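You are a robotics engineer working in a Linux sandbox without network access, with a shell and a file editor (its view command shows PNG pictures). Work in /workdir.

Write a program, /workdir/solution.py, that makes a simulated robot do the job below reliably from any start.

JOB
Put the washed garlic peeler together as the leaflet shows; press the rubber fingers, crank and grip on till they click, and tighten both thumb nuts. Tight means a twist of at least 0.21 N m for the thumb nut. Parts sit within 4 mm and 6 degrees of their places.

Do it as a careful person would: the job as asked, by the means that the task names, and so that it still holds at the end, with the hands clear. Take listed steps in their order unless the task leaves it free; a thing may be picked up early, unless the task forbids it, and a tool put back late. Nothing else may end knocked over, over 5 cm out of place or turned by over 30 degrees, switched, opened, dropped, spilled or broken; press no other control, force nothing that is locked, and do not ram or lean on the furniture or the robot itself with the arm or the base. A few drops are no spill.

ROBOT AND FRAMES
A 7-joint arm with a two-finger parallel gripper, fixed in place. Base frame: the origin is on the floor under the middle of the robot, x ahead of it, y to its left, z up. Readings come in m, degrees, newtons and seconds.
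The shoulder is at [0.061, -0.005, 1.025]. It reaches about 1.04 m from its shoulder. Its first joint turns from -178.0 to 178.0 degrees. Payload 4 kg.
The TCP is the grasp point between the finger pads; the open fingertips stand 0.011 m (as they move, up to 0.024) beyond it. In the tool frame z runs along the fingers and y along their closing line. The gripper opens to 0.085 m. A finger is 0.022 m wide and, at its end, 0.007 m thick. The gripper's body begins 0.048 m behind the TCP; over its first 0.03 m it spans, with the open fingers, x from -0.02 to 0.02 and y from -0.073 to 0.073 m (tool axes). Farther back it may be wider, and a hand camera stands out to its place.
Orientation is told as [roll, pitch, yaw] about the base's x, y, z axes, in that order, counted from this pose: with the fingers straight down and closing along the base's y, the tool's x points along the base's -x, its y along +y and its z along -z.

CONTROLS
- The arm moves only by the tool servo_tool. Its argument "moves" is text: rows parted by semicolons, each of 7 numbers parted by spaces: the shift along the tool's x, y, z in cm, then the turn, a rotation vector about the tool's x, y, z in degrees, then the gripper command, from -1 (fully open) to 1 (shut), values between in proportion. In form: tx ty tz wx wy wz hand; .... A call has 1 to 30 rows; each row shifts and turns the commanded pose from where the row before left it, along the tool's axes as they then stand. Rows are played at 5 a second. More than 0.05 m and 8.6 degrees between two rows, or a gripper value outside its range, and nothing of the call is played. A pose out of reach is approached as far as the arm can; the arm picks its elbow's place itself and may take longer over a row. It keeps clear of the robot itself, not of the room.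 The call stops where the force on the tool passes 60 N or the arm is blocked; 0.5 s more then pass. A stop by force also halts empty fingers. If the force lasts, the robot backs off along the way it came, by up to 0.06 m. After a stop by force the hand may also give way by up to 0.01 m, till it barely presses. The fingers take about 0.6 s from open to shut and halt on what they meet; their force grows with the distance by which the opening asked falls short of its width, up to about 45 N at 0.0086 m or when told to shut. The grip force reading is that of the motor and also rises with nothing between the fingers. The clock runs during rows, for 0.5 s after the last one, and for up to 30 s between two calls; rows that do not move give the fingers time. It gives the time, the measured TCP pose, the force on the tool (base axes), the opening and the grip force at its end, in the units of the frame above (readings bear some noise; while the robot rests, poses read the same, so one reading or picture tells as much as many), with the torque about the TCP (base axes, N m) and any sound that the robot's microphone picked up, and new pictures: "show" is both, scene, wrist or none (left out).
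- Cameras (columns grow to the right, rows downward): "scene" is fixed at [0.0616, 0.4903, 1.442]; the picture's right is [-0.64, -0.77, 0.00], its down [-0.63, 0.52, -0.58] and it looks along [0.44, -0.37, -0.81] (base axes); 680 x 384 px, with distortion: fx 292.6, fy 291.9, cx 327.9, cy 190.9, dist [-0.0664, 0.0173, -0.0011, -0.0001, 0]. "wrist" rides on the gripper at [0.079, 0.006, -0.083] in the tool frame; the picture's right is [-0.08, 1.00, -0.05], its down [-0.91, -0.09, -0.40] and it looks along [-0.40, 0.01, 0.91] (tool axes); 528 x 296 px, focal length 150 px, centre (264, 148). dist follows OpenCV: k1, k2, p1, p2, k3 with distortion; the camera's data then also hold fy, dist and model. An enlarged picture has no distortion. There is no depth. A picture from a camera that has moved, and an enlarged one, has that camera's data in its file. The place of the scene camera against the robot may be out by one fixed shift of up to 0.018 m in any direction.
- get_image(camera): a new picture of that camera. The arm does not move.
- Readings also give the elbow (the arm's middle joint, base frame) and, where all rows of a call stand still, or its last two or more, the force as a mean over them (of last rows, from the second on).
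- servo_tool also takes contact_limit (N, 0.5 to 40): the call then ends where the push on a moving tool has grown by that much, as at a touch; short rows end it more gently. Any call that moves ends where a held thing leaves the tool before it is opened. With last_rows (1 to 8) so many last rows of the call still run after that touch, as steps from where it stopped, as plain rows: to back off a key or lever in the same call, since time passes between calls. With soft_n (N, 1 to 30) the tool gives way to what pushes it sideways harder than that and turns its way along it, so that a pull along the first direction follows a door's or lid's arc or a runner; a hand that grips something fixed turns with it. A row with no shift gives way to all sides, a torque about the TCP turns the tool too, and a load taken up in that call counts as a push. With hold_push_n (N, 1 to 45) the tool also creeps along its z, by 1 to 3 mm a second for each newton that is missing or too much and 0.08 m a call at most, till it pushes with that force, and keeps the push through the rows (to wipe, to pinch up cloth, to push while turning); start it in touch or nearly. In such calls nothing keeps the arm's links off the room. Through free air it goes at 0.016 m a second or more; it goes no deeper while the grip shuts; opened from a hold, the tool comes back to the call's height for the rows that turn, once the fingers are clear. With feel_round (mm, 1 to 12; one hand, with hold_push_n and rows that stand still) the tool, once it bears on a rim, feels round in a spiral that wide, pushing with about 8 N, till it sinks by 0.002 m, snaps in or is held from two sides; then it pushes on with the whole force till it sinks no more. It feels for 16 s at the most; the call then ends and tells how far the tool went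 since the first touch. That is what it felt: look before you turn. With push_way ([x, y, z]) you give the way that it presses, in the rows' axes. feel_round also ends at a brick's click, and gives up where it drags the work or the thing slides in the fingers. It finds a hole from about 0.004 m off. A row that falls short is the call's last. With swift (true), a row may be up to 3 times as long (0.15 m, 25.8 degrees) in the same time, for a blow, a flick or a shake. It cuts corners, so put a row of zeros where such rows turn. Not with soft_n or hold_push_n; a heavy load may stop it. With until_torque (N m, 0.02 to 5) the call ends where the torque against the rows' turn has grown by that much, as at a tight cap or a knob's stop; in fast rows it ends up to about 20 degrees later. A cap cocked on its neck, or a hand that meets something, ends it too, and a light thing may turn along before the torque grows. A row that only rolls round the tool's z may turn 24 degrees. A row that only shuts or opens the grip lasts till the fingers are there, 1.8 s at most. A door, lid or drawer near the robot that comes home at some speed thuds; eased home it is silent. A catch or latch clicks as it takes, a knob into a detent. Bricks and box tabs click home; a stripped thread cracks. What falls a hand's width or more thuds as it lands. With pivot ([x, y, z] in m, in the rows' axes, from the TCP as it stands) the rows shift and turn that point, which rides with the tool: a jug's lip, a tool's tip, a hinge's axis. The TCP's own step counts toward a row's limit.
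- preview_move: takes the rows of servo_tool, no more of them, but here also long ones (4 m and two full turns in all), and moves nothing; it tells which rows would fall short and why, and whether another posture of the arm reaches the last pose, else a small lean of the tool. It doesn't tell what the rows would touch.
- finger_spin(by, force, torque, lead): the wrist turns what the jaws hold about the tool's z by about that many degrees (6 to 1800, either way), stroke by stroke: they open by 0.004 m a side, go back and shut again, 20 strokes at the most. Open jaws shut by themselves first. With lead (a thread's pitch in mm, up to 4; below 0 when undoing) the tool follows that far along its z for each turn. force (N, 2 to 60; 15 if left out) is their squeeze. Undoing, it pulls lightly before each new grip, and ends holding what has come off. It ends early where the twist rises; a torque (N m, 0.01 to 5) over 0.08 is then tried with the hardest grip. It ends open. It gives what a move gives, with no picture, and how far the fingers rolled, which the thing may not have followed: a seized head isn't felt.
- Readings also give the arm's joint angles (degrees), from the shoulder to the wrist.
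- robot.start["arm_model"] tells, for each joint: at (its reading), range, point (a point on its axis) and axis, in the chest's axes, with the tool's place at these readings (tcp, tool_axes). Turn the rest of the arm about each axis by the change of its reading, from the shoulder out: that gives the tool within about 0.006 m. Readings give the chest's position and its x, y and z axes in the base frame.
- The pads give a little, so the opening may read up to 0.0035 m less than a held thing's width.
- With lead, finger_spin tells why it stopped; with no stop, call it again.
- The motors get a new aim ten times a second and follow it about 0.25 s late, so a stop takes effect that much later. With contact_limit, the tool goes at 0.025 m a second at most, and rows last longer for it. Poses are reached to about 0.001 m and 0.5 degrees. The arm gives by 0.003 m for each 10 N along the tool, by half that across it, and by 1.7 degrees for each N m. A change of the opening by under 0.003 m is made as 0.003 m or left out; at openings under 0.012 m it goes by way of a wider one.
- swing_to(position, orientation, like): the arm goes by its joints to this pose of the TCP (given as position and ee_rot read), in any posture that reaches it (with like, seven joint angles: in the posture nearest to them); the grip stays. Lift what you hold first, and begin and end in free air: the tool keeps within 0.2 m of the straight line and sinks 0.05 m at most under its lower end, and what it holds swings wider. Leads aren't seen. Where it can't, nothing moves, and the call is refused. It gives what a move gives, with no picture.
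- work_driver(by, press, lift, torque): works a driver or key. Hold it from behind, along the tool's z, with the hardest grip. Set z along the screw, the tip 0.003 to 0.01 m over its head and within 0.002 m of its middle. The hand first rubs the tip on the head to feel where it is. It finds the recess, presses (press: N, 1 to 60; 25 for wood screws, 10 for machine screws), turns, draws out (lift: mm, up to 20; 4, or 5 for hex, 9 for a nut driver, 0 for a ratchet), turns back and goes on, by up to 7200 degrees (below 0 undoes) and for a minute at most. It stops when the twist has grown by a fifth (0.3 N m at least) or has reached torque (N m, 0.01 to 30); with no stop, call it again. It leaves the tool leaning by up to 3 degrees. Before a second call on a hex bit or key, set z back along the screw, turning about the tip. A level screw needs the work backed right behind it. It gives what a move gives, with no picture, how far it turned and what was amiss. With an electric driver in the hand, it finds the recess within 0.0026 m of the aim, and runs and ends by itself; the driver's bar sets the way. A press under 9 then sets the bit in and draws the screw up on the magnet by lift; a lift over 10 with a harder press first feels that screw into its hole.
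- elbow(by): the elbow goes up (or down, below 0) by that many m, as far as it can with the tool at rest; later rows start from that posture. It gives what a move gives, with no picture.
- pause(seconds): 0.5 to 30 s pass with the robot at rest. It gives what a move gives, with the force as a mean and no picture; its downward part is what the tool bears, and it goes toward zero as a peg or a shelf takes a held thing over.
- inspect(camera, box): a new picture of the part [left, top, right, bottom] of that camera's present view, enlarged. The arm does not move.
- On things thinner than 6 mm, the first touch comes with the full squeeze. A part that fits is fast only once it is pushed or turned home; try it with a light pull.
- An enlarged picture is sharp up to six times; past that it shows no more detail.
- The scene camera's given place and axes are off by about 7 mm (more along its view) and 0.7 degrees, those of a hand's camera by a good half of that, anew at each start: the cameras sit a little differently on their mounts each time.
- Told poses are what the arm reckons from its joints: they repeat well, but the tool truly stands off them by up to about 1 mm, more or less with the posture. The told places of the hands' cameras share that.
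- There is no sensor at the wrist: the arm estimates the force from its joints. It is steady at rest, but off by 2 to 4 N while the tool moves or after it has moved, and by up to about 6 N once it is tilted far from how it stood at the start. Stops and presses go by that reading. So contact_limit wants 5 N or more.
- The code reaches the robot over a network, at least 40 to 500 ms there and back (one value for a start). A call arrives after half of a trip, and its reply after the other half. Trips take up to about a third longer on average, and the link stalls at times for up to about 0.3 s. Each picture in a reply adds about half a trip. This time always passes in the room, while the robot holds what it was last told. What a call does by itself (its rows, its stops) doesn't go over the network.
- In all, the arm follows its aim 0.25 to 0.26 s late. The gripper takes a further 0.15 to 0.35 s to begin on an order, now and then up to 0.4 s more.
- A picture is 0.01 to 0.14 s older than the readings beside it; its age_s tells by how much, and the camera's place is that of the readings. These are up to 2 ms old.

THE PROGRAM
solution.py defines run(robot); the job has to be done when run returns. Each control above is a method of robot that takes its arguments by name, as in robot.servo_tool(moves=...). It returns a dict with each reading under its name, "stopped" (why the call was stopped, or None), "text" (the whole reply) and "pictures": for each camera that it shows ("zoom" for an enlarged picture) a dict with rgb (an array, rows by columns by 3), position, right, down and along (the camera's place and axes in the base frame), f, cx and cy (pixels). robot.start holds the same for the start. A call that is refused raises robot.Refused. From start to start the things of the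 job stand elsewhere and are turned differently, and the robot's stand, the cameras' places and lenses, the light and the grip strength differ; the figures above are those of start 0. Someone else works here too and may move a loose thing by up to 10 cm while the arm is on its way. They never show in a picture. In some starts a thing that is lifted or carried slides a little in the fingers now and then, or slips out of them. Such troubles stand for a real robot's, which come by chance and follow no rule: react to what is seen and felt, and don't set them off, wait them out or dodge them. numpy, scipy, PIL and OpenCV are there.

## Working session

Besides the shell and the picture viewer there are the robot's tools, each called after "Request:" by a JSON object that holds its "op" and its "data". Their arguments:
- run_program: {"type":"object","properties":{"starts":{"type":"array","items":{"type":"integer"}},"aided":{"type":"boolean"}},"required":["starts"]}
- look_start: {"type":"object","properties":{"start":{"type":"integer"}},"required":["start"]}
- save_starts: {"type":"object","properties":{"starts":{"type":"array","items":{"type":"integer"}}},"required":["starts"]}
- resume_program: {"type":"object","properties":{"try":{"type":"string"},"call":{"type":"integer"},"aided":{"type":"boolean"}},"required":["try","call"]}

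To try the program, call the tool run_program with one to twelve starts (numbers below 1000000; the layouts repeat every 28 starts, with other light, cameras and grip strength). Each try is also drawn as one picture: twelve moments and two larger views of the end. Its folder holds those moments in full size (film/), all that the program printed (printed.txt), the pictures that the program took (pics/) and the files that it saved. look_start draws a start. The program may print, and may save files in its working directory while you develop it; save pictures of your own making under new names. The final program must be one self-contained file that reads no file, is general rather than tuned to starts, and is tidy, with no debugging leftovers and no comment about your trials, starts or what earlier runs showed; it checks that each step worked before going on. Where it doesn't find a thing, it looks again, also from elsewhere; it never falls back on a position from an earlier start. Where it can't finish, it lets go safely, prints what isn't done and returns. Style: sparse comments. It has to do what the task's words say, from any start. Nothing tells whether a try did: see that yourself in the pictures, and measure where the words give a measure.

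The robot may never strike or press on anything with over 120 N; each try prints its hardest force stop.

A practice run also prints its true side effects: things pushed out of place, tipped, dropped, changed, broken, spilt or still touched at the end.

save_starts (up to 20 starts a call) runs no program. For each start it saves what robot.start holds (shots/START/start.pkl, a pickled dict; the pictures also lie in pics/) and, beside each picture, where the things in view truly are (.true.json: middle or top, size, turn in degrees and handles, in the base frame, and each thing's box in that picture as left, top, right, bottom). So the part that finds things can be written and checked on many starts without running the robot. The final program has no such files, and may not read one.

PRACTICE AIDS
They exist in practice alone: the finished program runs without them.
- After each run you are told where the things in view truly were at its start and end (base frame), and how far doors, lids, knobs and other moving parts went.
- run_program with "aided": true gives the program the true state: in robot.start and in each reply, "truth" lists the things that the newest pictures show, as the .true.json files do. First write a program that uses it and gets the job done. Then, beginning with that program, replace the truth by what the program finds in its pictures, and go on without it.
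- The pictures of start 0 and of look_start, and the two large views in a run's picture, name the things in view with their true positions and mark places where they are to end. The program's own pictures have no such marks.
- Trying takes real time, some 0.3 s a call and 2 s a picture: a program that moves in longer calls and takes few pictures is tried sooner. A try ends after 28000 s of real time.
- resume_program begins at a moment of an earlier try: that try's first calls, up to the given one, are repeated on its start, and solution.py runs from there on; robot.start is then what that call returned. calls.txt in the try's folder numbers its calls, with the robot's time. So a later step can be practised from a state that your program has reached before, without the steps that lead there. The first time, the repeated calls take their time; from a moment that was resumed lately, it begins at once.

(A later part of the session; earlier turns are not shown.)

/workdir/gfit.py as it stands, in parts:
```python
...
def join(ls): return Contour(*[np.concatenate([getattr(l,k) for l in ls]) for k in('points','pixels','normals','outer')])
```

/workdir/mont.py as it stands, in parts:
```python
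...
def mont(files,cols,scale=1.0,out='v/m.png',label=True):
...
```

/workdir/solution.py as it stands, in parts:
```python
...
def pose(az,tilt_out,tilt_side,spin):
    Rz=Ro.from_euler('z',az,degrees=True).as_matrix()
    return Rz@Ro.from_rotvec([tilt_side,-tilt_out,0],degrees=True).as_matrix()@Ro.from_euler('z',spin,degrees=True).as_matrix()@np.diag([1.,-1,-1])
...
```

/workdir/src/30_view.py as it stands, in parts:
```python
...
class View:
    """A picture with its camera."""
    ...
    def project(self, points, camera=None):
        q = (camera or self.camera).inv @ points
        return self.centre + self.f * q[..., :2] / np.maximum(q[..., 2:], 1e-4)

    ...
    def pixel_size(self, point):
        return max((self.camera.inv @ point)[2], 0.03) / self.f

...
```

View /workdir/start0/pics/000_scene.png

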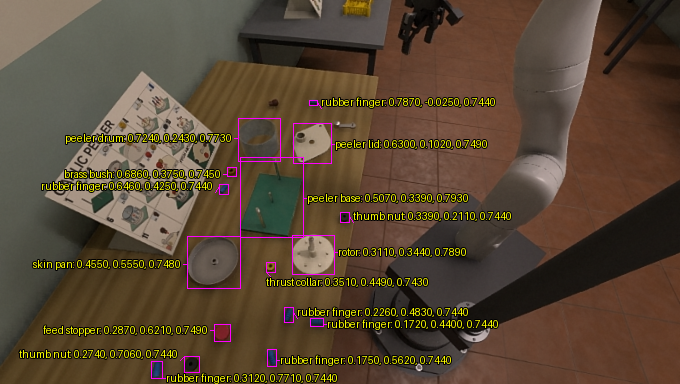

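```bash
cd /workdir && cat solution.py | tail -70; cat gfit.py mont.py; ls runs runs/008_start0 shots | head -80; python3 -c "
import pickle
s=pickle.load(open('shots/0/start.pkl','rb'))
print(s.keys());print(s['arm_model'])
D=pickle.load(open('runs/008_start0/data.pkl','rb'))
for t in D['start']['truth']: print(t)
print(D['out'][3]['last'].keys()); print(D['out'][3]['last']['text'])
"
```

```text
        for i in range(0,len(rows),30):
            s.last=s.robot.servo_tool(moves='; '.join(' '.join('%.4f'%x for x in r) for r in rows[i:i+30]),**kw)
            if s.last['stopped']: print('STOP',s.last['stopped']);break
        return s.last
    def go(s,p=None,R=None,hand=None,step=0.04,ang=8,still=0,**kw):
        if hand is not None: s.hand=hand
        return s.play(s.rows(s.p if p is None else p,s.R if R is None else R,s.hand,step,ang)+[[0]*6+[s.hand]]*still,**kw)
def proj(c,P):
    d=np.asarray(P)-c['position'];z=d@c['along']
    return np.stack([c['cx']+c['f']*(d@c['right'])/z,c['cy']+c['f']*(d@c['down'])/z],-1)
def zoom(robot,cam,c,P,rad):
    u=proj(c,P);z=(np.asarray(P)-c['position'])@c['along'];h=max(rad*c['f']/z,10)
    H,W=c['rgb'].shape[:2]
    box=[int(max(0,u[0]-h)),int(max(0,u[1]-h)),int(min(W,u[0]+h)),int(min(H,u[1]+h))]
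    return robot.inspect(camera=cam,box=box)
S=np.array([0.06,0,1.025])
def pose(az,tilt_out,tilt_side,spin):
    Rz=Ro.from_euler('z',az,degrees=True).as_matrix()
    return Rz@Ro.from_rotvec([tilt_side,-tilt_out,0],degrees=True).as_matrix()@Ro.from_euler('z',spin,degrees=True).as_matrix()@np.diag([1.,-1,-1])
def spin_of(a):
    az=np.degrees(np.arctan2(a.p[1],a.p[0]-.06));x=a.R[:,0]
    return az,(np.degrees(np.arctan2(x[1],x[0]))-az+180)%360-180
def unwind(a):
    j7=a.last['joint angles'][6];az,sp=spin_of(a)
    if abs(sp-j7)>180: sp-=360*np.sign(sp-j7)
    n=int(abs(sp)//20)+1
    a.play([[0,0,0,0,0,sp/n,-1]]*n)
def run(robot):
    a=Arm(robot);out=[]
    T={t['name']:t for t in robot.start['truth']}
    B=np.array(T['peeler base']['centre']);z0=T['peeler base']['foot_top_z'][0];B[2]=z0+0.01
    az0=np.degrees(np.arctan2(B[1],B[0]-.06))
    unwind(a)
    def snap(tag,r,**k):
        pic=list(r['pictures'].values())[0]
        out.append(dict(tag=tag,pic=pic,last={k:v for k,v in a.last.items() if k not in('pictures','truth')},truth=r.get('truth'),**k))
    w=robot.start['pictures']['wrist'];Rs=rot_of(robot.start['ee_rot'])
    cm=Rs.T@(w['position']-np.array(robot.start['position']));Mm=Rs.T@np.c_[w['right'],w['down'],w['along']]
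    def cam():
        M=a.R@Mm;return dict(w,position=a.p+a.R@cm,right=M[:,0],down=M[:,1],along=M[:,2])
    for to,ts,sp,d,off in [(0,0,-140,.27,(-.1,.45)),(0,22,-80,.27,(-.15,0)),(0,0,0,.27,(-.4,-.5)),(0,0,0,.27,(.1,0)),(0,0,0,.27,(-.4,.5)),(0,22,70,.27,(-.15,0)),(0,0,140,.27,(-.1,-.45))]:
        R=pose(az0,to+5,ts,sp)
        p=B-R@(cm+d*np.array([*off,1]))
        a.go(p=p,R=R,step=0.048,still=1)
        snap('cal',zoom(robot,'wrist',cam(),B,0.125))
    R=pose(az0,0,0,0);a.go(p=B+[0,0,.17]+R[:,0]*.04,R=R)
    for h in [-1,-.3,.3,.75]:
        a.go(hand=h,still=4)
        wd=a.last['grip_width']
        snap('fing',zoom(robot,'wrist',cam(),a.p+a.R@[0,0,.012],max(.02,(wd/2+.016)*296/528)))
    if abs(B[0]-.507)<.002:
      items=[('crank',[0.618,-0.035,0.747],0.04),('lid',T['peeler lid']['centre'],0.08),('drum',T['peeler drum']['centre'],0.08),('base',T['peeler base']['centre'],0.09),('nut',[0.339, 0.211, 0.744],0.02),('rotor',T['rotor']['centre'],0.07),('collar',T['thrust collar']['centre'],0.02),('pan',T['skin pan']['centre'],0.07),('stopper',T['feed stopper']['centre'],0.025),('finger',[0.226, 0.483, 0.744],0.02)]
      for n,P,rad in items:
        P=np.array(P);az=np.degrees(np.arctan2(P[1],P[0]-.06))
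        for ts,sp in [(0,0),(-50,-90),(50,90)]:
            R=pose(az,15 if n=='drum' else 0,ts,sp)
            d=.13 if n in('base','rotor','drum') else .07
            p=P-R@np.array([.079 if ts==0 else .05,0,d])
            if ts: p=P-R@np.array([.03,0,.2])
            a.go(p=[*a.p[:2],max(a.p[2],0.93)])
            a.go(p=[*p[:2],max(p[2],0.93)],R=pose(az,0,0,0) if n!='drum' else pose(az,25,0,0))
            a.go(p=[*p[:2],max(p[2],0.93)],R=R)
            r=a.go(p=p,R=R,still=1)
            snap(n,zoom(robot,'wrist',cam(),P,rad),P=P)
            if n=='rotor':
                snap(n,zoom(robot,'wrist',cam(),P+[0,0,.045],.015),P=P);snap(n,zoom(robot,'wrist',cam(),P+[0,0,-.04],.03),P=P)
            if n=='base':
                for Q in [P+[.056,-.062,.045],P+[-.056,.062,.045],P+[0,0,-.02]]: snap(n,zoom(robot,'wrist',cam(),Q,.02),P=P)
            if n=='pan': snap(n,zoom(robot,'wrist',cam(),P,.02),P=P)
    pickle.dump(dict(out=out,start=robot.start),open('data.pkl','wb'))
from t_cal import *
from scipy.spatial import cKDTree
np.set_printoptions(precision=2,suppress=True,linewidth=200)
def gfit(x0,items,prior,reaches=(10,6,4,2.5,2,2),h=0.02):
    """items: list of (view, fn(x)->Contour (sets the camera), keep(Contour)->mask, indices of x that matter)"""
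    x=np.array(x0,float);x0=x.copy();prior=np.array(prior,float)
    for reach in reaches:
        J=[];M=[];W=[];lines=[]
        for v,fn,keep,idx in items:
            l=fn(x);l=l[keep(l,reach)];lines.append(l)
            if len(l.pixels)==0: continue
            o,w=find_edges(v,l,reach);u=l.pixels+l.normals*o[:,None]
            j=np.zeros((len(u),len(x)))
            for i in idx:
                y=x.copy();y[i]+=h;l2=fn(y)
                d,k=cKDTree(np.c_[l2.points*4000,l2.normals*5]).query(np.c_[l.points*4000,l.normals*5])
                j[:,i]=np.where(d<2.5,np.sum((l2.pixels[k]-l.pixels)*unit(l.normals+l2.normals[k]),1)/h,0)
            w=w*(abs(j).max(1)<40)
            J.append(j);M.append(-o);W.append(w)
        J=np.concatenate(J);M=np.concatenate(M);W=np.concatenate(W);st=np.zeros_like(x)
        for _ in range(6):
            w=W/(1+((M+J@st)/(reach/2))**2)**2
            st=-np.linalg.solve(J.T@(J*w[:,None])+np.diag(prior),J.T@(w*M)+prior*(x-x0))
        x+=st
    return x,lines,np.median(abs(M[W>.3]))
def join(ls): return Contour(*[np.concatenate([getattr(l,k) for l in ls]) for k in('points','pixels','normals','outer')])
import sys,cv2,numpy as np
def mont(files,cols,scale=1.0,out='v/m.png',label=True):
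    ims=[cv2.imread(f) if isinstance(f,str) else f for f in files]
    ims=[cv2.resize(i,None,fx=scale,fy=scale,interpolation=cv2.INTER_CUBIC if scale>1 else cv2.INTER_AREA) for i in ims]
    h=max(i.shape[0] for i in ims);w=max(i.shape[1] for i in ims)
    rows=(len(ims)+cols-1)//cols
    M=np.zeros((rows*h,cols*w,3),np.uint8)
    for k,i in enumerate(ims):
        r,c=divmod(k,cols);M[r*h:r*h+i.shape[0],c*w:c*w+i.shape[1]]=i
        if label: cv2.putText(M,files[k][-28:] if isinstance(files[k],str) else str(k),(c*w+3,r*h+12),0,0.4,(0,255,255),1)
    cv2.imwrite(out,M)
if __name__=='__main__':
    mont(sys.argv[3:],int(sys.argv[1]),float(sys.argv[2]))
runs:
003_start0
004_start0
005_start0
006_start0
007_start0
007_start4
007_start6
007_start9
008_start0
008_start28
008_start4
008_start9

runs/008_start0:
calls.txt
data.pkl
film
film.png
pics
printed.txt
solution.py

shots:
0
1
10
11
12
13
14
15
16
17
18
19
2
20
21
22
23
24
25
26
27
28
29
3
30
31
4
5
56
57
6
7
8
9
dict_keys(['stopped', 'text', 'time', 'position', 'ee_rot', 'force', 'wrist_torque', 'grip_width', 'grasp_force', 'joint angles', 'elbow', 'chest position', 'chest axes', 'pictures', 'arm_model'])
{'at': [8.63, 23.68, 45.22, 81.29, -16.76, 81.73, -143.46], 'range': [[-175.0, 175.0], [-126.0, 126.0], [-175.0, 175.0], [2.0, 145.0], [-175.0, 175.0], [-117.0, 117.0], [-175.0, 175.0]], 'point': [[0.06, 0.0, -0.1284], [0.0608, -0.0053, 0.0], [0.1453, 0.0011, 0.1927], [0.2322, 0.0188, 0.3835], [0.4015, -0.0989, 0.3523], [0.4859, -0.1611, 0.3374], [0.4865, -0.1612, 0.1699]], 'axis': [[0.0, 0.0, 1.0], [-0.1501, 0.9887, 0.0], [-0.397, -0.0603, -0.9158], [0.537, 0.794, -0.285], [-0.7958, 0.5889, 0.141], [0.5948, 0.8038, 0.0004], [-0.0026, 0.0014, 1.0]], 'slides': [False, False, False, False, False, False, False], 'tcp':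 [0.4868, -0.1614, 0.0279], 'tool_axes': [[-1.0, -0.0007, -0.0026], [-0.0007, 1.0, -0.0014], [0.0026, -0.0014, -1.0]]}
{'name': 'peeler base', 'centre': [0.507, 0.339, 0.793], 'size': [0.195, 0.136, 0.112], 'yaw': -48.0, 'tilt': 0, 'foot_top_z': [0.737, 0.849]}
{'name': 'skin pan', 'centre': [0.455, 0.555, 0.748], 'size': [0.13, 0.13, 0.021], 'yaw': -112.0, 'tilt': 0, 'foot_top_z': [0.737, 0.758]}
{'name': 'thrust collar', 'centre': [0.351, 0.449, 0.743], 'size': [0.021, 0.021, 0.012], 'yaw': 113.0, 'tilt': 0, 'foot_top_z': [0.737, 0.749]}
{'name': 'rotor', 'centre': [0.311, 0.344, 0.789], 'size': [0.109, 0.107, 0.104], 'yaw': -70.0, 'tilt': 0, 'foot_top_z': [0.737, 0.841]}
{'name': 'peeler drum', 'centre': [0.724, 0.243, 0.773], 'size': [0.121, 0.121, 0.073], 'yaw': 131.0, 'tilt': 0, 'foot_top_z': [0.737, 0.81]}
{'name': 'peeler lid', 'centre': [0.63, 0.102, 0.749], 'size': [0.191, 0.129, 0.023], 'yaw': 121.0, 'tilt': 0, 'foot_top_z': [0.737, 0.76]}
{'name': 'brass bush', 'centre': [0.686, 0.375, 0.745], 'size': [0.025, 0.025, 0.017], 'yaw': -141.0, 'tilt': 0, 'foot_top_z': [0.737, 0.753]}
{'name': 'feed stopper', 'centre': [0.287, 0.621, 0.749], 'size': [0.033, 0.033, 0.023], 'yaw': -111.0, 'tilt': 0, 'foot_top_z': [0.737, 0.76]}
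{'name': 'rubber finger', 'centre': [0.787, -0.025, 0.744], 'size': [0.016, 0.015, 0.029], 'yaw': 142.0, 'tilt': 90, 'foot_top_z': [0.737, 0.752]}
{'name': 'rubber finger', 'centre': [0.172, 0.44, 0.744], 'size': [0.016, 0.015, 0.029], 'yaw': 137.0, 'tilt': 90, 'foot_top_z': [0.737, 0.752]}
{'name': 'rubber finger', 'centre': [0.175, 0.562, 0.744], 'size': [0.016, 0.015, 0.029], 'yaw': -106.0, 'tilt': 90, 'foot_top_z': [0.737, 0.752]}
{'name': 'rubber finger', 'centre': [0.226, 0.483, 0.744], 'size': [0.016, 0.015, 0.029], 'yaw': -146.0, 'tilt': 90, 'foot_top_z': [0.737, 0.752]}
{'name': 'rubber finger', 'centre': [0.312, 0.771, 0.744], 'size': [0.016, 0.015, 0.029], 'yaw': 57.0, 'tilt': 90, 'foot_top_z': [0.737, 0.752]}
{'name': 'rubber finger', 'centre': [0.646, 0.425, 0.744], 'size': [0.016, 0.015, 0.029], 'yaw': 24.0, 'tilt': 90, 'foot_top_z': [0.737, 0.752]}
{'name': 'thumb nut', 'centre': [0.339, 0.211, 0.744], 'size': [0.027, 0.027, 0.014], 'yaw': -86.0, 'tilt': 0, 'foot_top_z': [0.737, 0.751]}
{'name': 'thumb nut', 'centre': [0.274, 0.706, 0.744], 'size': [0.027, 0.027, 0.014], 'yaw': 137.0, 'tilt': 0, 'foot_top_z': [0.737, 0.751]}
dict_keys(['stopped', 'text', 'time', 'position', 'ee_rot', 'force', 'wrist_torque', 'grip_width', 'grasp_force', 'joint angles', 'elbow', "joints allow a turn about the tool's z of", 'chest position', 'chest axes'])
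time: 14.7
position: [0.4053, 0.2695, 0.9245]
ee_rot: [0.0, 5.0, -142.7]
force: [-0.1, -0.9, 0.1]
wrist_torque: [0.25, -0.11, 0.11]
grip_width: 0.0851
grasp_force: 0.0
joint angles: [-7.2, 46.7, -78.7, 102.3, 52.0, 70.1, -48.2]
elbow: [0.358, -0.0481, 1.318]
joints allow a turn about the tool's z of: [240.0, -240.0]
chest position: [0.0001, 0.0, 1.0248]
chest axes: [[1.0, 0.0, 0.0], [0.0, 1.0, 0.0], [0.0, 0.0, 1.0]]
```

```bash
cd /workdir && python3 -c "
import pickle,numpy as np
from mont import mont
D=pickle.load(open('runs/007_start0/data.pkl','rb'))
ims=[np.ascontiguousarray(o['pic']['rgb'][...,::-1]) for o in D['out'] if o['tag']=='survey']
print(len(ims))
D=pickle.load(open('runs/008_start0/data.pkl','rb'))
ims=ims[:6]+[np.ascontiguousarray(o['pic']['rgb'][...,::-1]) for o in D['out'] if o['tag'] in('fing','finger','collar','crank')][::2][:6]
mont(ims,3,1.0)
"
```

```text
6
```

View /workdir/v/m.png

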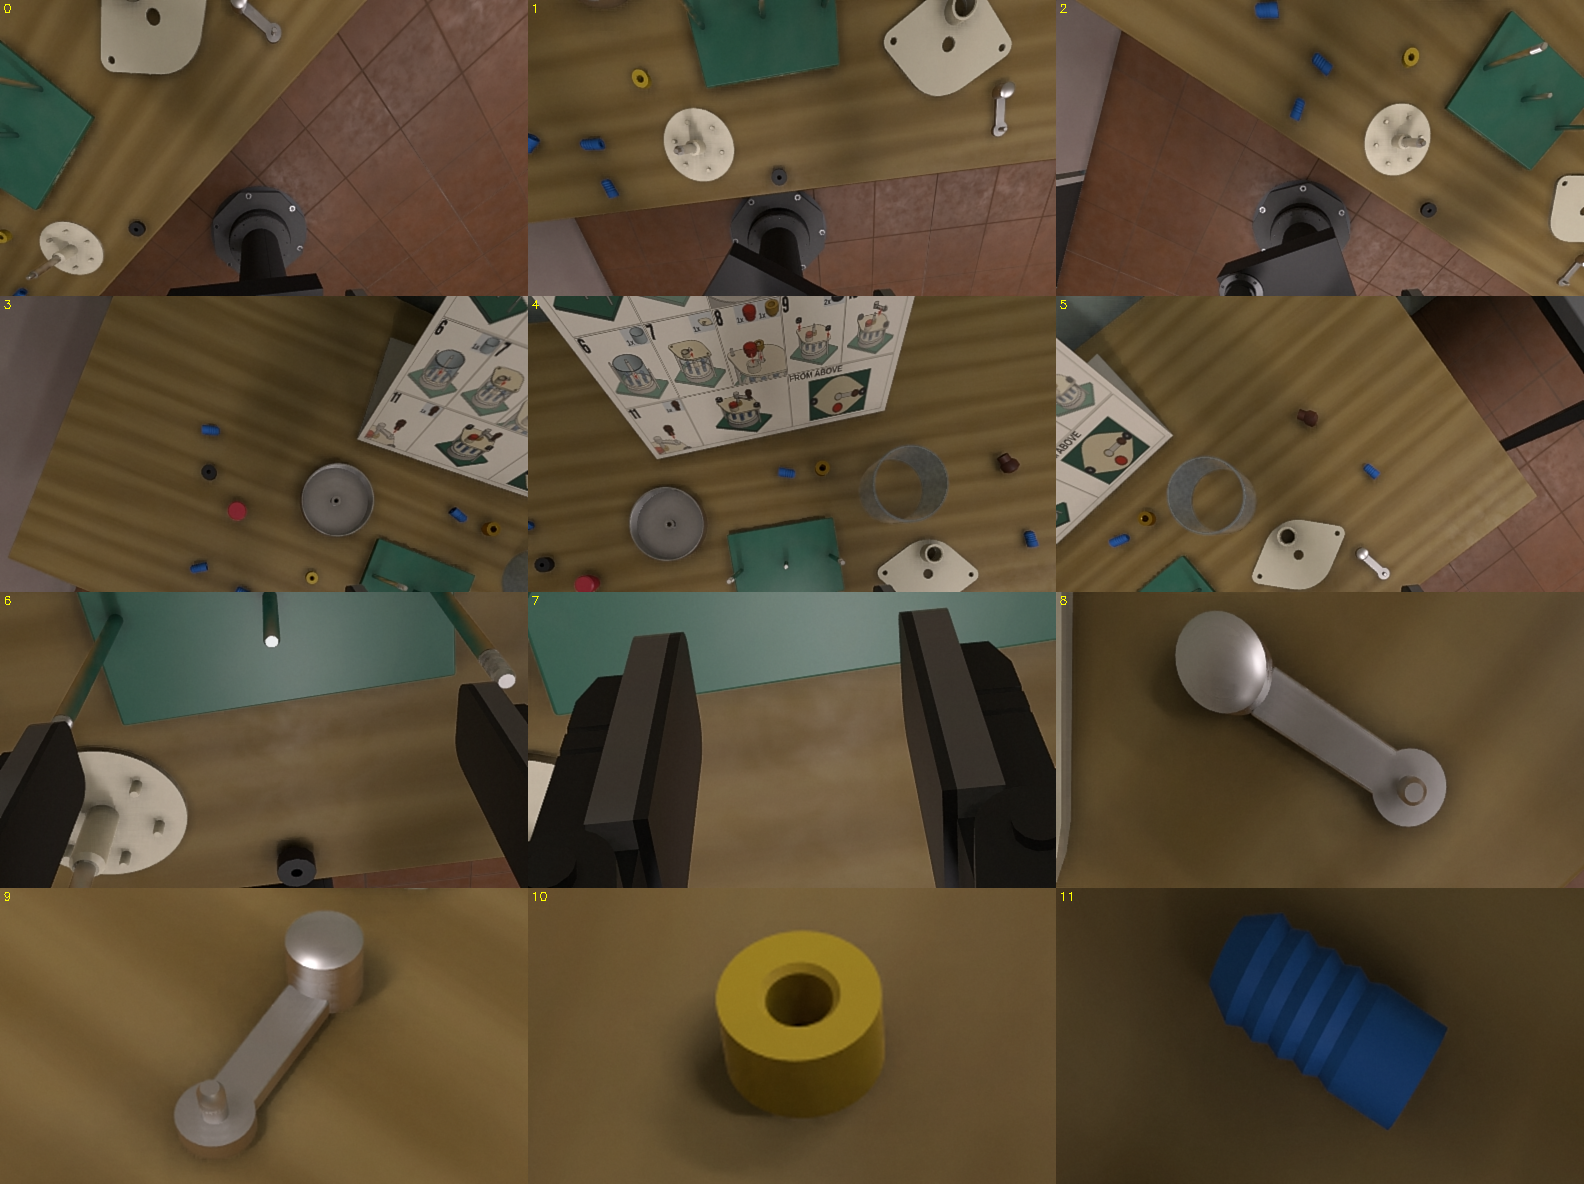

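```bash
cd /workdir && cat > exp_lib.py <<'EOF'
SH=np.array([0.06,0,1.025])
def down(yaw): return turn(Z*yaw)@np.diag([1.,-1,-1])
def tipz(w): return (11.5+np.sqrt(57.15**2-(w/MM/2-4.9)**2)-43.04)*MM
def az(p): return heading(np.asarray(p)[:2]-SH[:2])
def line(a,b,step=.045,ang=8):
    w=turn_of(a.R.T@b.R);n=int(max(1,np.ceil(norm(b.p-a.p)/step),np.ceil(norm(w)/ang)))
    return [Pose(a.p+(b.p-a.p)*k/n,a.R@turn(w*k/n)) for k in range(1,n+1)]
def reach(q):
    for k in range(60):
        R=turn(np.cross(-Z,level(az(q.p)))*k)@q.R
        if norm(q.p-R[:,2]*.3095-SH)<.722: break
    return Pose(q.p,R)
SKIP=('joint angles','elbow','chest','joints allow','truth')
class Arm:
    def __init__(s,robot):
        s.robot=robot;s.note(robot.start);s.opening=s.width if robot.start['grasp_force']<5 else 0
    def note(s,r,tag=None):
        s.reply=r;s.pose=Pose(np.array(r['position']),Rotation.from_euler('xyz',r['ee_rot'],degrees=True).as_matrix()@np.diag([-1.,1,-1]));s.width=r['grip_width']
        if tag or r['stopped'] or 'out of reach' in r['text'] or 'sound' in r['text']: print('##',tag,' | '.join(l[:300] for l in r['text'].split('\n') if not l.startswith(SKIP)))
        return r
    def follow(s,poses,tag=None,**kw):
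        rows=[];last=s.pose
        for q in poses:
            d=last.inv@q;last=q;rows.append(' '.join('%.4f'%v for v in [*d.p*100,*turn_of(d.R),np.clip(1-2*s.opening/.085,-1,1)]))
        for i in range(0,len(rows),30):
            r=s.note(s.robot.servo_tool(moves='; '.join(rows[i:i+30]),**kw),tag)
            if r['stopped']: break
        return r
    def go(s,q,step=.045,tag=None,**kw): return s.follow(line(s.pose,q,step),tag,**kw)
    def still(s,n,tag=None,**kw): return s.follow([s.pose]*n,tag,**kw)
    def settle(s,q):
        for k in range(4):
            s.go(q)
            if norm(s.pose.p-q.p)<.25*MM: break
        print('settle',k,((s.pose.p-q.p)/MM).round(2),turn_of(s.pose.R@q.R.T).round(2))
    def grip(s,w,tag='grip'): s.opening=w;return s.still(1,tag)
    def travel(s,q,h):
        def split(q):
            L=aligning(-Z,q.axis);return turn_of(L),wrap(heading((L.T@q.R)[:,0])-az(q.p))
        a=s.pose;(l0,s0),(l1,s1)=split(a),split(q);j7=s.reply['joint angles'][6]
        if abs(s0-j7)>180: s0-=360*np.sign(s0-j7)
        A=np.r_[a.p[:2],max(h,a.p[2])];B=np.r_[q.p[:2],max(h,q.p[2])]
        way=[reach(x) for x in line(a,Pose(A,a.R))]
        n=int(max(norm(B-A)/.04,abs(s1-s0+az(B)-az(A))/7,norm(l1-l0)/7))+1
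        for t in np.linspace(0,1,n+1)[1:]:
            p=A+(B-A)*t;way.append(reach(Pose(p,turn(l0+(l1-l0)*t)@down(az(p)+s0+(s1-s0)*t))))
        way+=[reach(x) for x in line(Pose(B,q.R),q)][:-1]+[q]
        s.follow([x for u,v in zip([a]+way,way) for x in line(u,v,.049,8.5)])
    def zoom(s,P,rad,cam='wrist'):
        pic=s.robot.start['pictures'].get(cam) or s.robot.get_image(camera=cam)['pictures'][cam]
        v=View(pic)
        if cam=='wrist': v.camera=s.pose@MOUNT
        u=v.project(P);h=max(rad/v.pixel_size(P),14)
        r=s.robot.inspect(camera=cam,box=[int(x) for x in [*np.maximum(u-h,0),*np.minimum(u+h,v.size)]])
        for t in r.get('truth') or []:
            if norm(np.array(t['centre'])-P)<.11: print('   T',t['name'],t['centre'],t['yaw'],t['tilt'],t['foot_top_z'],{k:v for k,v in t.items() if k not in('name','centre','yaw','tilt','foot_top_z','size')})
        return r.get('truth')
MOUNT=Pose(np.array([.079,.006,-.083]),Rotation.from_matrix(np.c_[[-0.08,1.00,-0.05],[-0.91,-0.09,-0.40],[-0.40,0.01,0.91]]).as_matrix())
S=.974*MM;T=.7370;BASE=upright([.507,.339,T],-48.4)
def pick(a,p,h,w,yaw,H=.19,extra=.02):
    q=Pose(np.r_[p[:2],T+h*S+tipz(w*S)],down(yaw));a.opening=w*S+extra
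    a.travel(q.moved(Z*.03),T+H);a.settle(q.moved(Z*.03));a.go(q,.005,'down',contact_limit=10);a.grip(0)
    a.go(q.moved(Z*.02),tag='lift')
def put(a,p,z,h,w,yaw,clear,extra=.008,rad=.03):
    q=Pose(np.r_[p[:2],T+(z+h)*S+tipz(w*S)],down(yaw));pre=q.moved(Z*(clear-z+5)*S)
    a.travel(pre,T+.19+h*S);a.settle(pre);a.zoom(np.r_[p[:2],T+(clear+8)*S],rad)
    a.go(q.moved(-Z*.002),.004,'insert',contact_limit=10);print('short by mm',((a.pose.p-q.p)/MM).round(1))
    return q
def leave(a,w,extra=.008):
    a.grip(w*S+extra);a.go(a.pose.moved(Z*.05),.01,'leave')
EOF
cat > exp1.py <<'EOF'
def run(robot):
    a=Arm(robot);B=BASE.p;by=BASE.yaw+90
    p=np.array([.455,.555,T]);pick(a,p,4.5,18,az(p)+90);put(a,B,12,4.5,18,BASE.yaw+90,62,rad=.08);leave(a,18);a.zoom(B,.08)
    p=np.array([.351,.449,T]);pick(a,p,2,22,az(p));put(a,B,24,2,22,by,62);leave(a,22);a.zoom(B+Z*.03,.04)
    p=np.array([.311,.344,T]);pick(a,p,55,12,az(p));put(a,B,36,55,12,by,62,rad=.07);leave(a,12)
    a.go(a.pose.moved(Z*.05));tr=a.zoom(B+Z*.04,.07);ry=[t for t in tr if t['name']=='rotor'][0]['yaw']
    for k,(p,y) in enumerate([([.226,.483,T],-146),([.172,.44,T],137)][:1]):
        p=np.array(p);d=level(y-90)
        F=Pose(p+Z*7.7*S-d*15*S,np.c_[-Z,np.cross(d,-Z),d])
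        zt=unit(-Z-d);R=np.c_[unit(Z-d),np.cross(zt,unit(Z-d)),zt]
        q=Pose(F@(Z*18*S)-zt*(tipz(.015)-.002),R)
        a.opening=.034;a.travel(q.moved(Z*.03),T+.19);a.settle(q.moved(Z*.03));a.go(q,.005,'down',contact_limit=10);a.zoom(p,.03);a.grip(0);G=a.pose.inv@F
        a.go(q.moved(Z*.05),tag='lift');a.zoom(p+Z*.055,.03)
        U=Pose(p,aligning(d,Z)@F.R);q2=U@G.inv
        a.go(q2.moved(Z*.04));a.zoom(p+Z*.055,.03);a.go(q2.moved(Z*.005));a.go(q2.moved(-Z*.002),.001,'stand',contact_limit=5);a.grip(.03);a.go(a.pose.moved(Z*.05),.02)
        tr=a.zoom(p+Z*.015,.03);t=min(tr,key=lambda t:norm(np.array(t['centre'])-p));p=np.array(t['centre'])
        pick(a,p,8,16,az(p),H=.08)
        pa=min([ry+60*i for i in range(6)],key=lambda x:abs(wrap(x-by)))
        q=put(a,B+level(pa)*38*S,40,8,16,pa,49)
        a.still(10,'push20',hold_push_n=20);print(((a.pose.p-q.p)/MM).round(1));a.zoom(B+level(pa)*38*S+Z*.05,.03)
        a.still(10,'push40',hold_push_n=40);print(((a.pose.p-q.p)/MM).round(1));a.zoom(B+level(pa)*38*S+Z*.05,.03)
        a.still(5,'push2',hold_push_n=2)
        leave(a,16);a.zoom(B+Z*.04,.07)
    p=np.array([.724,.243,T]);ya=az(p);pick(a,p-level(ya)*60.6*S,60,3.2,ya-90)
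    put(a,B-level(by)*60.6*S,15,60,3.2,by-90,143,rad=.09);leave(a,3.2);a.zoom(B+Z*.06,.08)
    L=upright([.63,.102,T],121);pick(a,L@(-Y*40*S),8,35.5,121+90-360)
    put(a,BASE@(-Y*40*S),90,8,35.5,by,143,rad=.1);leave(a,35.5);a.zoom(B+Z*.09,.1)
    p=np.array([.339,.211,T]);pick(a,p,4,27.3,az(p));N=BASE@(X*84*S);q=put(a,N,112,4,27.3,az(N),115.3)
    a.zoom(N+Z*.115,.025)
    for k in range(4):
        r=a.note(robot.finger_spin(by=1800,torque=.3,lead=1.5),'spin');print(r.keys());print(((a.pose.p-q.p)/MM).round(1));a.zoom(N+Z*.11,.025)
        if r['stopped']: break
    leave(a,27.3)
    C=upright([.618+.0182,-.035+.0216,T],-130);pick(a,C.p,3,22,-130);q=put(a,B,131.7,3,22,BASE.yaw,143)
    a.still(10,'push20',hold_push_n=20);print(((a.pose.p-q.p)/MM).round(1))
    a.still(10,'push40',hold_push_n=40);print(((a.pose.p-q.p)/MM).round(1));a.still(5,'push2',hold_push_n=2);leave(a,22);a.zoom(B+Z*.12,.1)
EOF
cat src/00_head.py src/10_solids.py src/30_view.py exp_lib.py exp1.py > solution.py
```

```text
(no output)
```

Request:
{"op": "run_program", "data": {"starts": [0], "aided": true}}

```text
start 0: the program ran to its end; ended at 490 s after 178 calls; force stops 0; side effects: the hand isn't clear of peeler crank; picture: runs/009_start0/film.png
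truly, at the start (base frame, m): peeler base middle [0.507, 0.339, 0.793], turned -48.0 degrees; skin pan middle [0.455, 0.555, 0.748], turned -112.0 degrees; thrust collar middle [0.351, 0.449, 0.743], turned 113.0 degrees; rotor middle [0.311, 0.344, 0.789], turned -70.0 degrees; peeler drum middle [0.724, 0.243, 0.773], turned 131.0 degrees; peeler lid middle [0.63, 0.102, 0.749], turned 121.0 degrees; brass bush middle [0.686, 0.375, 0.745], turned -141.0 degrees; feed stopper middle [0.287, 0.621, 0.749], turned -111.0 degrees; rubber finger middle [0.787, -0.025, 0.744], turned 142.0 degrees; rubber finger middle [0.172, 0.44, 0.744], turned 137.0 degrees; rubber finger middle [0.175, 0.562, 0.744], turned -106.0 degrees; rubber finger middle [0.226, 0.483, 0.744], turned -146.0 degrees; rubber finger middle [0.312, 0.771, 0.744], turned 57.0 degrees; rubber finger middle [0.646, 0.425, 0.744], turned 24.0 degrees; thumb nut middle [0.339, 0.211, 0.744], turned -86.0 degrees; thumb nut middle [0.274, 0.706, 0.744], turned 137.0 degrees
truly, at the end (base frame, m): peeler base middle [0.507, 0.339, 0.793], turned -48.0 degrees; skin pan middle [0.507, 0.339, 0.761], turned 145.0 degrees; rotor middle [0.507, 0.339, 0.826], turned -78.0 degrees; peeler drum middle [0.507, 0.338, 0.791], turned 151.0 degrees; peeler lid middle [0.508, 0.338, 0.845], turned -48.0 degrees; brass bush middle [0.686, 0.375, 0.745], turned -141.0 degrees; feed stopper middle [0.287, 0.621, 0.749], turned -111.0 degrees; rubber finger middle [0.787, -0.025, 0.744], turned 142.0 degrees; rubber finger middle [0.172, 0.44, 0.744], turned 137.0 degrees; rubber finger middle [0.175, 0.562, 0.744], turned -106.0 degrees; rubber finger middle [0.312, 0.771, 0.744], turned 57.0 degrees;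 rubber finger middle [0.646, 0.425, 0.744], turned 24.0 degrees; thumb nut middle [0.561, 0.278, 0.839], turned -43.0 degrees; thumb nut middle [0.274, 0.706, 0.744], turned 137.0 degrees; crank middle [0.527, 0.318, 0.877], turned -46.0 degrees; leaflet middle [0.759, 0.554, 0.87], turned -45.0 degrees
p_force: 45.0
## lift time: 468.9 | position: [0.6361, -0.0138, 0.7851] | ee_rot: [-0.1, -0.2, 50.1] | force: [-1.2, -0.2, 0.2] | wrist_torque: [0.11, -0.14, 0.01] | grip_width: 0.0213 | grasp_force: 44.9
settle 3 [-0.6   0.4  -0.39] [0.08 0.21 0.1 ]
   T peeler base [0.507, 0.339, 0.793] -48.0 0 [0.737, 0.849] {}
   T rotor [0.507, 0.339, 0.826] -79.0 0 [0.774, 0.878] {}
   T peeler drum [0.507, 0.338, 0.791] 151.0 0 [0.754, 0.827] {}
   T peeler lid [0.508, 0.338, 0.845] -48.0 6 [0.824, 0.866] {}
   T rubber finger [0.534, 0.363, 0.792] -177.0 0 [0.778, 0.807] {}
   T thumb nut [0.561, 0.278, 0.839] -43.0 0 [0.832, 0.845] {}
## insert time: 478.9 | position: [0.5071, 0.3391, 0.8955] | ee_rot: [-0.1, 0.3, 131.7] | force: [-3.1, -0.8, 7.5] | wrist_torque: [0.19, -0.29, 0.23] | grip_width: 0.0213 | grasp_force: 45.1
short by mm [0.1 0.1 2. ]
## push20 time: 481.6 | position: [0.5087, 0.3392, 0.8945] | ee_rot: [-0.5, 0.2, 131.8] | force: [-3.6, -1.2, 20.7] | mean force: [-3.33, -1.11, 17.85] | wrist_torque: [0.09, -0.12, 0.16] | grip_width: 0.0217 | grasp_force: 44.6 | heard: snap
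[1.7 0.2 1. ]
## push40 time: 484.3 | position: [0.5092, 0.3399, 0.8649] | ee_rot: [-0.8, 0.2, 131.8] | force: [-7.1, -7.0, 37.0] | mean force: [-3.63, -4.62, 27.08] | wrist_torque: [0.01, 0.31, 0.09] | grip_width: 0.0213 | grasp_force: 44.1
[  2.2   0.9 -28.6]
## push2 time: 486.0 | position: [0.509, 0.3399, 0.8651] | ee_rot: [-0.7, 0.3, 131.7] | force: [2.2, 0.0, 0.9] | mean force: [0.76, -1.0, 9.53] | wrist_torque: [0.34, -0.23, 0.07] | grip_width: 0.0213 | grasp_force: 44.3
## grip time: 487.4 | position: [0.5089, 0.3399, 0.8648] | ee_rot: [-0.6, 0.4, 131.8] | force: [5.1, 1.2, 2.5] | mean force: [4.59, 1.47, 1.6] | wrist_torque: [0.25, 0.13, 0.02] | grip_width: 0.0301 | grasp_force: 0.0
## leave time: 489.4 | position: [0.5076, 0.3381, 0.914] | ee_rot: [-0.1, 0.4, 131.4] | force: [-1.3, -2.5, -0.6] | wrist_torque: [0.44, -0.26, 0.01] | grip_width: 0.0297 | grasp_force: 0.0
   T peeler base [0.507, 0.339, 0.793] -48.0 0 [0.737, 0.849] {}
   T skin pan [0.507, 0.339, 0.761] 145.0 0 [0.751, 0.772] {}
   T thrust collar [0.507, 0.339, 0.768] 101.0 0 [0.762, 0.774] {}
   T rotor [0.507, 0.339, 0.826] -78.0 0 [0.774, 0.878] {}
   T peeler drum [0.507, 0.338, 0.791] 151.0 0 [0.754, 0.827] {}
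   T peeler lid [0.508, 0.338, 0.845] -48.0 6 [0.823, 0.867] {}
   T rubber finger [0.535, 0.364, 0.792] -176.0 0 [0.778, 0.807] {}
   T thumb nut [0.561, 0.278, 0.839] -43.0 0 [0.832, 0.845] {}
```

```bash
cd /workdir; grep -v "^   T" runs/009_start0/printed.txt | grep -v "^## down\|^## lift" | sed 's/ee_rot[^|]*| //; s/position/p/; s/wrist_torque/tq/; s/grasp_force/gf/; s/grip_width/w/; s/mean force[^|]*| //' | cut -c1-420
```

```text
settle 3 [-1.5   1.3  -1.16] [-0.16  0.12  0.34]
## grip time: 21.8 | p: [0.4556, 0.5543, 0.7681] | force: [-1.4, -2.4, 0.9] | tq: [0.6, -0.26, 0.29] | w: 0.0168 | gf: 45.2
settle 3 [-0.1   0.8   0.48] [ 0.13 -0.15 -0.  ]
## insert time: 36.2 | p: [0.5068, 0.3391, 0.7816] | force: [-0.7, -1.1, 3.6] | tq: [0.23, -0.2, 0.11] | w: 0.0168 | gf: 44.5 | stopped in row 15: the force on the tool changed by as much as was asked; the commanded pose now lies on the row's line, as far along as the tool got
short by mm [-0.2  0.1  3. ]
## grip time: 37.5 | p: [0.5072, 0.3395, 0.7817] | force: [0.5, -0.9, 2.1] | tq: [0.24, 0.03, 0.09] | w: 0.0255 | gf: 0.1
## leave time: 39.4 | p: [0.5071, 0.3397, 0.8316] | force: [-1.8, -1.7, -1.8] | tq: [0.29, -0.34, 0.08] | w: 0.0255 | gf: 0.0
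settle 3 [ 0.3  -0.2  -0.36] [-0.05 -0.08 -0.05]
## grip time: 52.0 | p: [0.3506, 0.4486, 0.7653] | force: [-0.8, -1.7, -0.1] | tq: [0.42, -0.1, 0.25] | w: 0.0213 | gf: 45.2
settle 3 [-0.3   0.2  -0.52] [-0.29 -0.12  0.  ]
## insert time: 63.5 | p: [0.5069, 0.3392, 0.7904] | force: [-2.2, -1.7, 2.6] | tq: [0.41, -0.27, 0.17] | w: 0.0213 | gf: 44.4 | stopped in row 11: the force on the tool changed by as much as was asked; the commanded pose now lies on the row's line, as far along as the tool got
short by mm [-0.1  0.2  2.8]
## grip time: 64.7 | p: [0.5069, 0.3392, 0.7903] | force: [-2.0, -1.7, 2.3] | tq: [0.44, -0.27, 0.14] | w: 0.0301 | gf: 0.0
## leave time: 66.6 | p: [0.5069, 0.3395, 0.8407] | force: [0.1, -1.2, -1.2] | tq: [0.34, -0.1, 0.25] | w: 0.0301 | gf: 0.0
settle 3 [-0.5   0.5   0.53] [-0.16  0.12 -0.38]
## grip time: 77.0 | p: [0.3118, 0.3434, 0.8155] | force: [-0.7, -1.0, 2.7] | tq: [0.35, -0.28, 0.19] | w: 0.0115 | gf: 45.1
settle 3 [ 0.1   0.4  -0.13] [-0.02 -0.28 -0.2 ]
## insert time: 88.1 | p: [0.507, 0.3393, 0.8527] | force: [0.2, -2.2, 2.7] | tq: [0.47, -0.06, 0.09] | w: 0.0115 | gf: 44.8 | stopped in row 9: the force on the tool changed by as much as was asked; the commanded pose now lies on the row's line, as far along as the tool got
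short by mm [0.  0.3 1.5]
## grip time: 89.5 | p: [0.507, 0.3393, 0.8526] | force: [0.3, -2.0, 2.5] | tq: [0.41, -0.08, 0.11] | w: 0.0203 | gf: 0.0
## leave time: 91.4 | p: [0.5065, 0.3389, 0.9024] | force: [-1.9, 0.5, -1.0] | tq: [0.11, -0.38, -0.04] | w: 0.0203 | gf: 0.1
settle 3 [0.95 0.47 0.15] [ 0.09  0.4  -0.28]
## grip time: 105.9 | p: [0.2147, 0.5001, 0.7621] | force: [-1.0, -0.2, 3.2] | tq: [0.45, -0.06, 0.63] | w: 0.0133 | gf: 44.7
## stand time: 114.4 | p: [0.2369, 0.4693, 0.7711] | force: [-0.4, -2.4, 2.2] | tq: [0.15, 0.07, -0.14] | w: 0.0133 | gf: 44.8
## grip time: 115.8 | p: [0.2369, 0.4693, 0.7702] | force: [-1.3, -4.1, 0.7] | tq: [0.33, -0.08, -0.32] | w: 0.0297 | gf: 0.0
settle 3 [0.4  0.2  0.57] [-0.12  0.25  0.34]
## grip time: 130.2 | p: [0.227, 0.4841, 0.7703] | force: [-0.4, -1.9, 1.4] | tq: [0.27, -0.24, 0.23] | w: 0.0129 | gf: 44.6
settle 3 [-0.17 -0.09  0.58] [ 0.17 -0.38  0.3 ]
## insert time: 141.2 | p: [0.5366, 0.3625, 0.8106] | force: [-2.7, -1.7, 5.7] | tq: [0.28, -0.2, 0.16] | w: 0.0147 | gf: 44.6
short by mm [0.4 0.7 1.3]
## push20 time: 143.9 | p: [0.5361, 0.3631, 0.8093] | force: [-7.1, -4.4, 19.0] | tq: [0.22, -0.11, 0.15] | w: 0.0147 | gf: 45.0
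[-0.1  1.3  0. ]
## push40 time: 147.1 | p: [0.5361, 0.3636, 0.8072] | force: [-12.6, -9.3, 39.5] | tq: [0.0, 0.22, 0.1] | w: 0.0147 | gf: 44.6 | heard: snap
[-0.1  1.8 -2.1]
## push2 time: 149.1 | p: [0.5367, 0.3634, 0.8082] | force: [-1.4, 1.7, 0.8] | tq: [0.35, -0.26, 0.03] | w: 0.0147 | gf: 45.2
## grip time: 150.5 | p: [0.5357, 0.3619, 0.8082] | force: [-1.4, -1.3, 0.1] | tq: [0.17, -0.17, 0.08] | w: 0.0234 | gf: 0.1
## leave time: 152.4 | p: [0.5364, 0.3622, 0.858] | force: [1.0, -2.2, 0.9] | tq: [0.44, 0.1, -0.02] | w: 0.0234 | gf: 0.0
settle 3 [-0.67  0.19 -0.15] [-0.12 -0.26 -0.  ]
## grip time: 164.6 | p: [0.6685, 0.2227, 0.8208] | force: [-1.0, -1.9, 2.3] | tq: [0.38, -0.18, 0.22] | w: 0.0038 | gf: 40.7
settle 3 [-0.46 -0.31 -0.2 ] [ 0.07 -0.07 -0.1 ]
## insert time: 179.6 | p: [0.4627, 0.2998, 0.8446] | force: [0.4, -0.5, -1.2] | tq: [0.24, -0.13, 0.1] | w: 0.0038 | gf: 41.2
## insert time: 181.2 | p: [0.4633, 0.3, 0.8382] | force: [-1.1, -0.8, 2.8] | tq: [0.25, -0.34, 0.08] | w: 0.0038 | gf: 41.1 | stopped in row 3: the force on the tool changed by as much as was asked; the commanded pose now lies on the row's line, as far along as the tool got
short by mm [0.4 0.2 2.6]
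## grip time: 182.6 | p: [0.4628, 0.2997, 0.8382] | force: [0.5, -0.3, 1.8] | tq: [0.19, -0.12, 0.08] | w: 0.0109 | gf: 0.0
## leave time: 184.5 | p: [0.4624, 0.2997, 0.8882] | force: [-0.7, -0.8, -1.8] | tq: [0.19, -0.22, 0.1] | w: 0.0109 | gf: 0.0
settle 2 [ 0.   -0.07  0.06] [-0.19  0.12  0.  ]
## grip time: 198.0 | p: [0.663, 0.1225, 0.7689] | force: [-0.8, -1.6, 2.9] | tq: [0.13, -0.23, 0.22] | w: 0.0347 | gf: 44.5
settle 3 [-0.27  0.27  0.3 ] [-0.07  0.07  0.1 ]
## insert time: 215.0 | p: [0.4784, 0.3138, 0.8592] | force: [0.1, -1.3, 7.0] | tq: [0.48, -0.17, 0.16] | w: 0.0347 | gf: 45.0
short by mm [0.5 0.7 2.5]
## grip time: 217.2 | p: [0.4783, 0.3138, 0.8591] | force: [-0.1, -1.6, 0.1] | tq: [0.35, -0.1, 0.17] | w: 0.043 | gf: 0.1
## leave time: 219.2 | p: [0.4778, 0.3134, 0.9047] | force: [-0.5, -1.9, -0.8] | tq: [0.32, -0.16, 0.12] | w: 0.043 | gf: 0.1
settle 3 [0.5  0.2  0.51] [ 0.12 -0.16 -0.2 ]
## grip time: 230.3 | p: [0.3384, 0.2102, 0.7653] | force: [-0.2, -2.8, 1.2] | tq: [0.45, 0.06, 0.14] | w: 0.0273 | gf: 45.0
settle 3 [-0.82 -0.12 -0.46] [0.21 0.23 0.01]
## insert time: 240.1 | p: [0.5613, 0.2778, 0.8768] | force: [-3.0, -2.6, 5.8] | tq: [0.55, 0.03, 0.1] | w: 0.0273 | gf: 45.0
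short by mm [-0.  -0.   1.8]
## spin time: 303.9 | p: [0.5618, 0.2784, 0.8656] | force: [0.4, -0.4, -0.7] | tq: [0.12, 0.13, 0.09] | w: 0.0409 | gf: 0.1 | fingers rolled: 910.0 | strokes: 6
dict_keys(['stopped', 'text', 'time', 'p', 'ee_rot', 'force', 'mean force', 'tq', 'w', 'gf', 'joint angles', 'elbow', 'chest position', 'chest axes', 'fingers rolled', 'strokes', 'truth', 'pictures'])
[ 0.5  0.6 -9.4]
## spin time: 376.7 | p: [0.5621, 0.2788, 0.8626] | force: [-0.6, -1.6, -0.6] | tq: [0.36, -0.03, 0.12] | w: 0.0409 | gf: 0.1 | fingers rolled: 900.0 | strokes: 6
dict_keys(['stopped', 'text', 'time', 'p', 'ee_rot', 'force', 'mean force', 'tq', 'w', 'gf', 'joint angles', 'elbow', 'chest position', 'chest axes', 'fingers rolled', 'strokes', 'truth', 'pictures'])
[  0.8   1.  -12.4]
## spin time: 451.6 | p: [0.5622, 0.2788, 0.8616] | force: [-0.6, -2.5, 0.3] | tq: [0.47, -0.29, 0.05] | w: 0.0399 | gf: 0.0 | fingers rolled: 607.0 | strokes: 7 | stopped: the twist at the wrist rose to the torque asked for
dict_keys(['stopped', 'text', 'time', 'p', 'ee_rot', 'force', 'mean force', 'tq', 'w', 'gf', 'joint angles', 'elbow', 'chest position', 'chest axes', 'fingers rolled', 'strokes', 'truth', 'pictures'])
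[  0.9   1.  -13.4]
## grip time: 453.1 | p: [0.5622, 0.2788, 0.8616] | force: [-0.5, -2.6, 0.1] | tq: [0.49, -0.25, 0.07] | w: 0.0347 | gf: 0.1
## leave time: 455.0 | p: [0.5617, 0.2789, 0.9122] | force: [0.2, -2.1, 0.2] | tq: [0.42, 0.0, 0.06] | w: 0.0347 | gf: 0.0
settle 3 [-0.9  -0.5   0.66] [-0.19 -0.23 -0.4 ]
## grip time: 467.9 | p: [0.6359, -0.0134, 0.7648] | force: [0.9, -2.7, 0.1] | tq: [0.57, 0.16, 0.0] | w: 0.0213 | gf: 45.0
settle 3 [-0.6   0.4  -0.39] [0.08 0.21 0.1 ]
## insert time: 478.9 | p: [0.5071, 0.3391, 0.8955] | force: [-3.1, -0.8, 7.5] | tq: [0.19, -0.29, 0.23] | w: 0.0213 | gf: 45.1
short by mm [0.1 0.1 2. ]
## push20 time: 481.6 | p: [0.5087, 0.3392, 0.8945] | force: [-3.6, -1.2, 20.7] | tq: [0.09, -0.12, 0.16] | w: 0.0217 | gf: 44.6 | heard: snap
[1.7 0.2 1. ]
## push40 time: 484.3 | p: [0.5092, 0.3399, 0.8649] | force: [-7.1, -7.0, 37.0] | tq: [0.01, 0.31, 0.09] | w: 0.0213 | gf: 44.1
[  2.2   0.9 -28.6]
## push2 time: 486.0 | p: [0.509, 0.3399, 0.8651] | force: [2.2, 0.0, 0.9] | tq: [0.34, -0.23, 0.07] | w: 0.0213 | gf: 44.3
## grip time: 487.4 | p: [0.5089, 0.3399, 0.8648] | force: [5.1, 1.2, 2.5] | tq: [0.25, 0.13, 0.02] | w: 0.0301 | gf: 0.0
## leave time: 489.4 | p: [0.5076, 0.3381, 0.914] | force: [-1.3, -2.5, -0.6] | tq: [0.44, -0.26, 0.01] | w: 0.0297 | gf: 0.0
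```

```bash
cd /workdir && python3 mont.py 4 0.8 runs/009_start0/pics/*zoom.png; ls runs/009_start0/pics/*zoom.png | wc -l
```

```text
25
```

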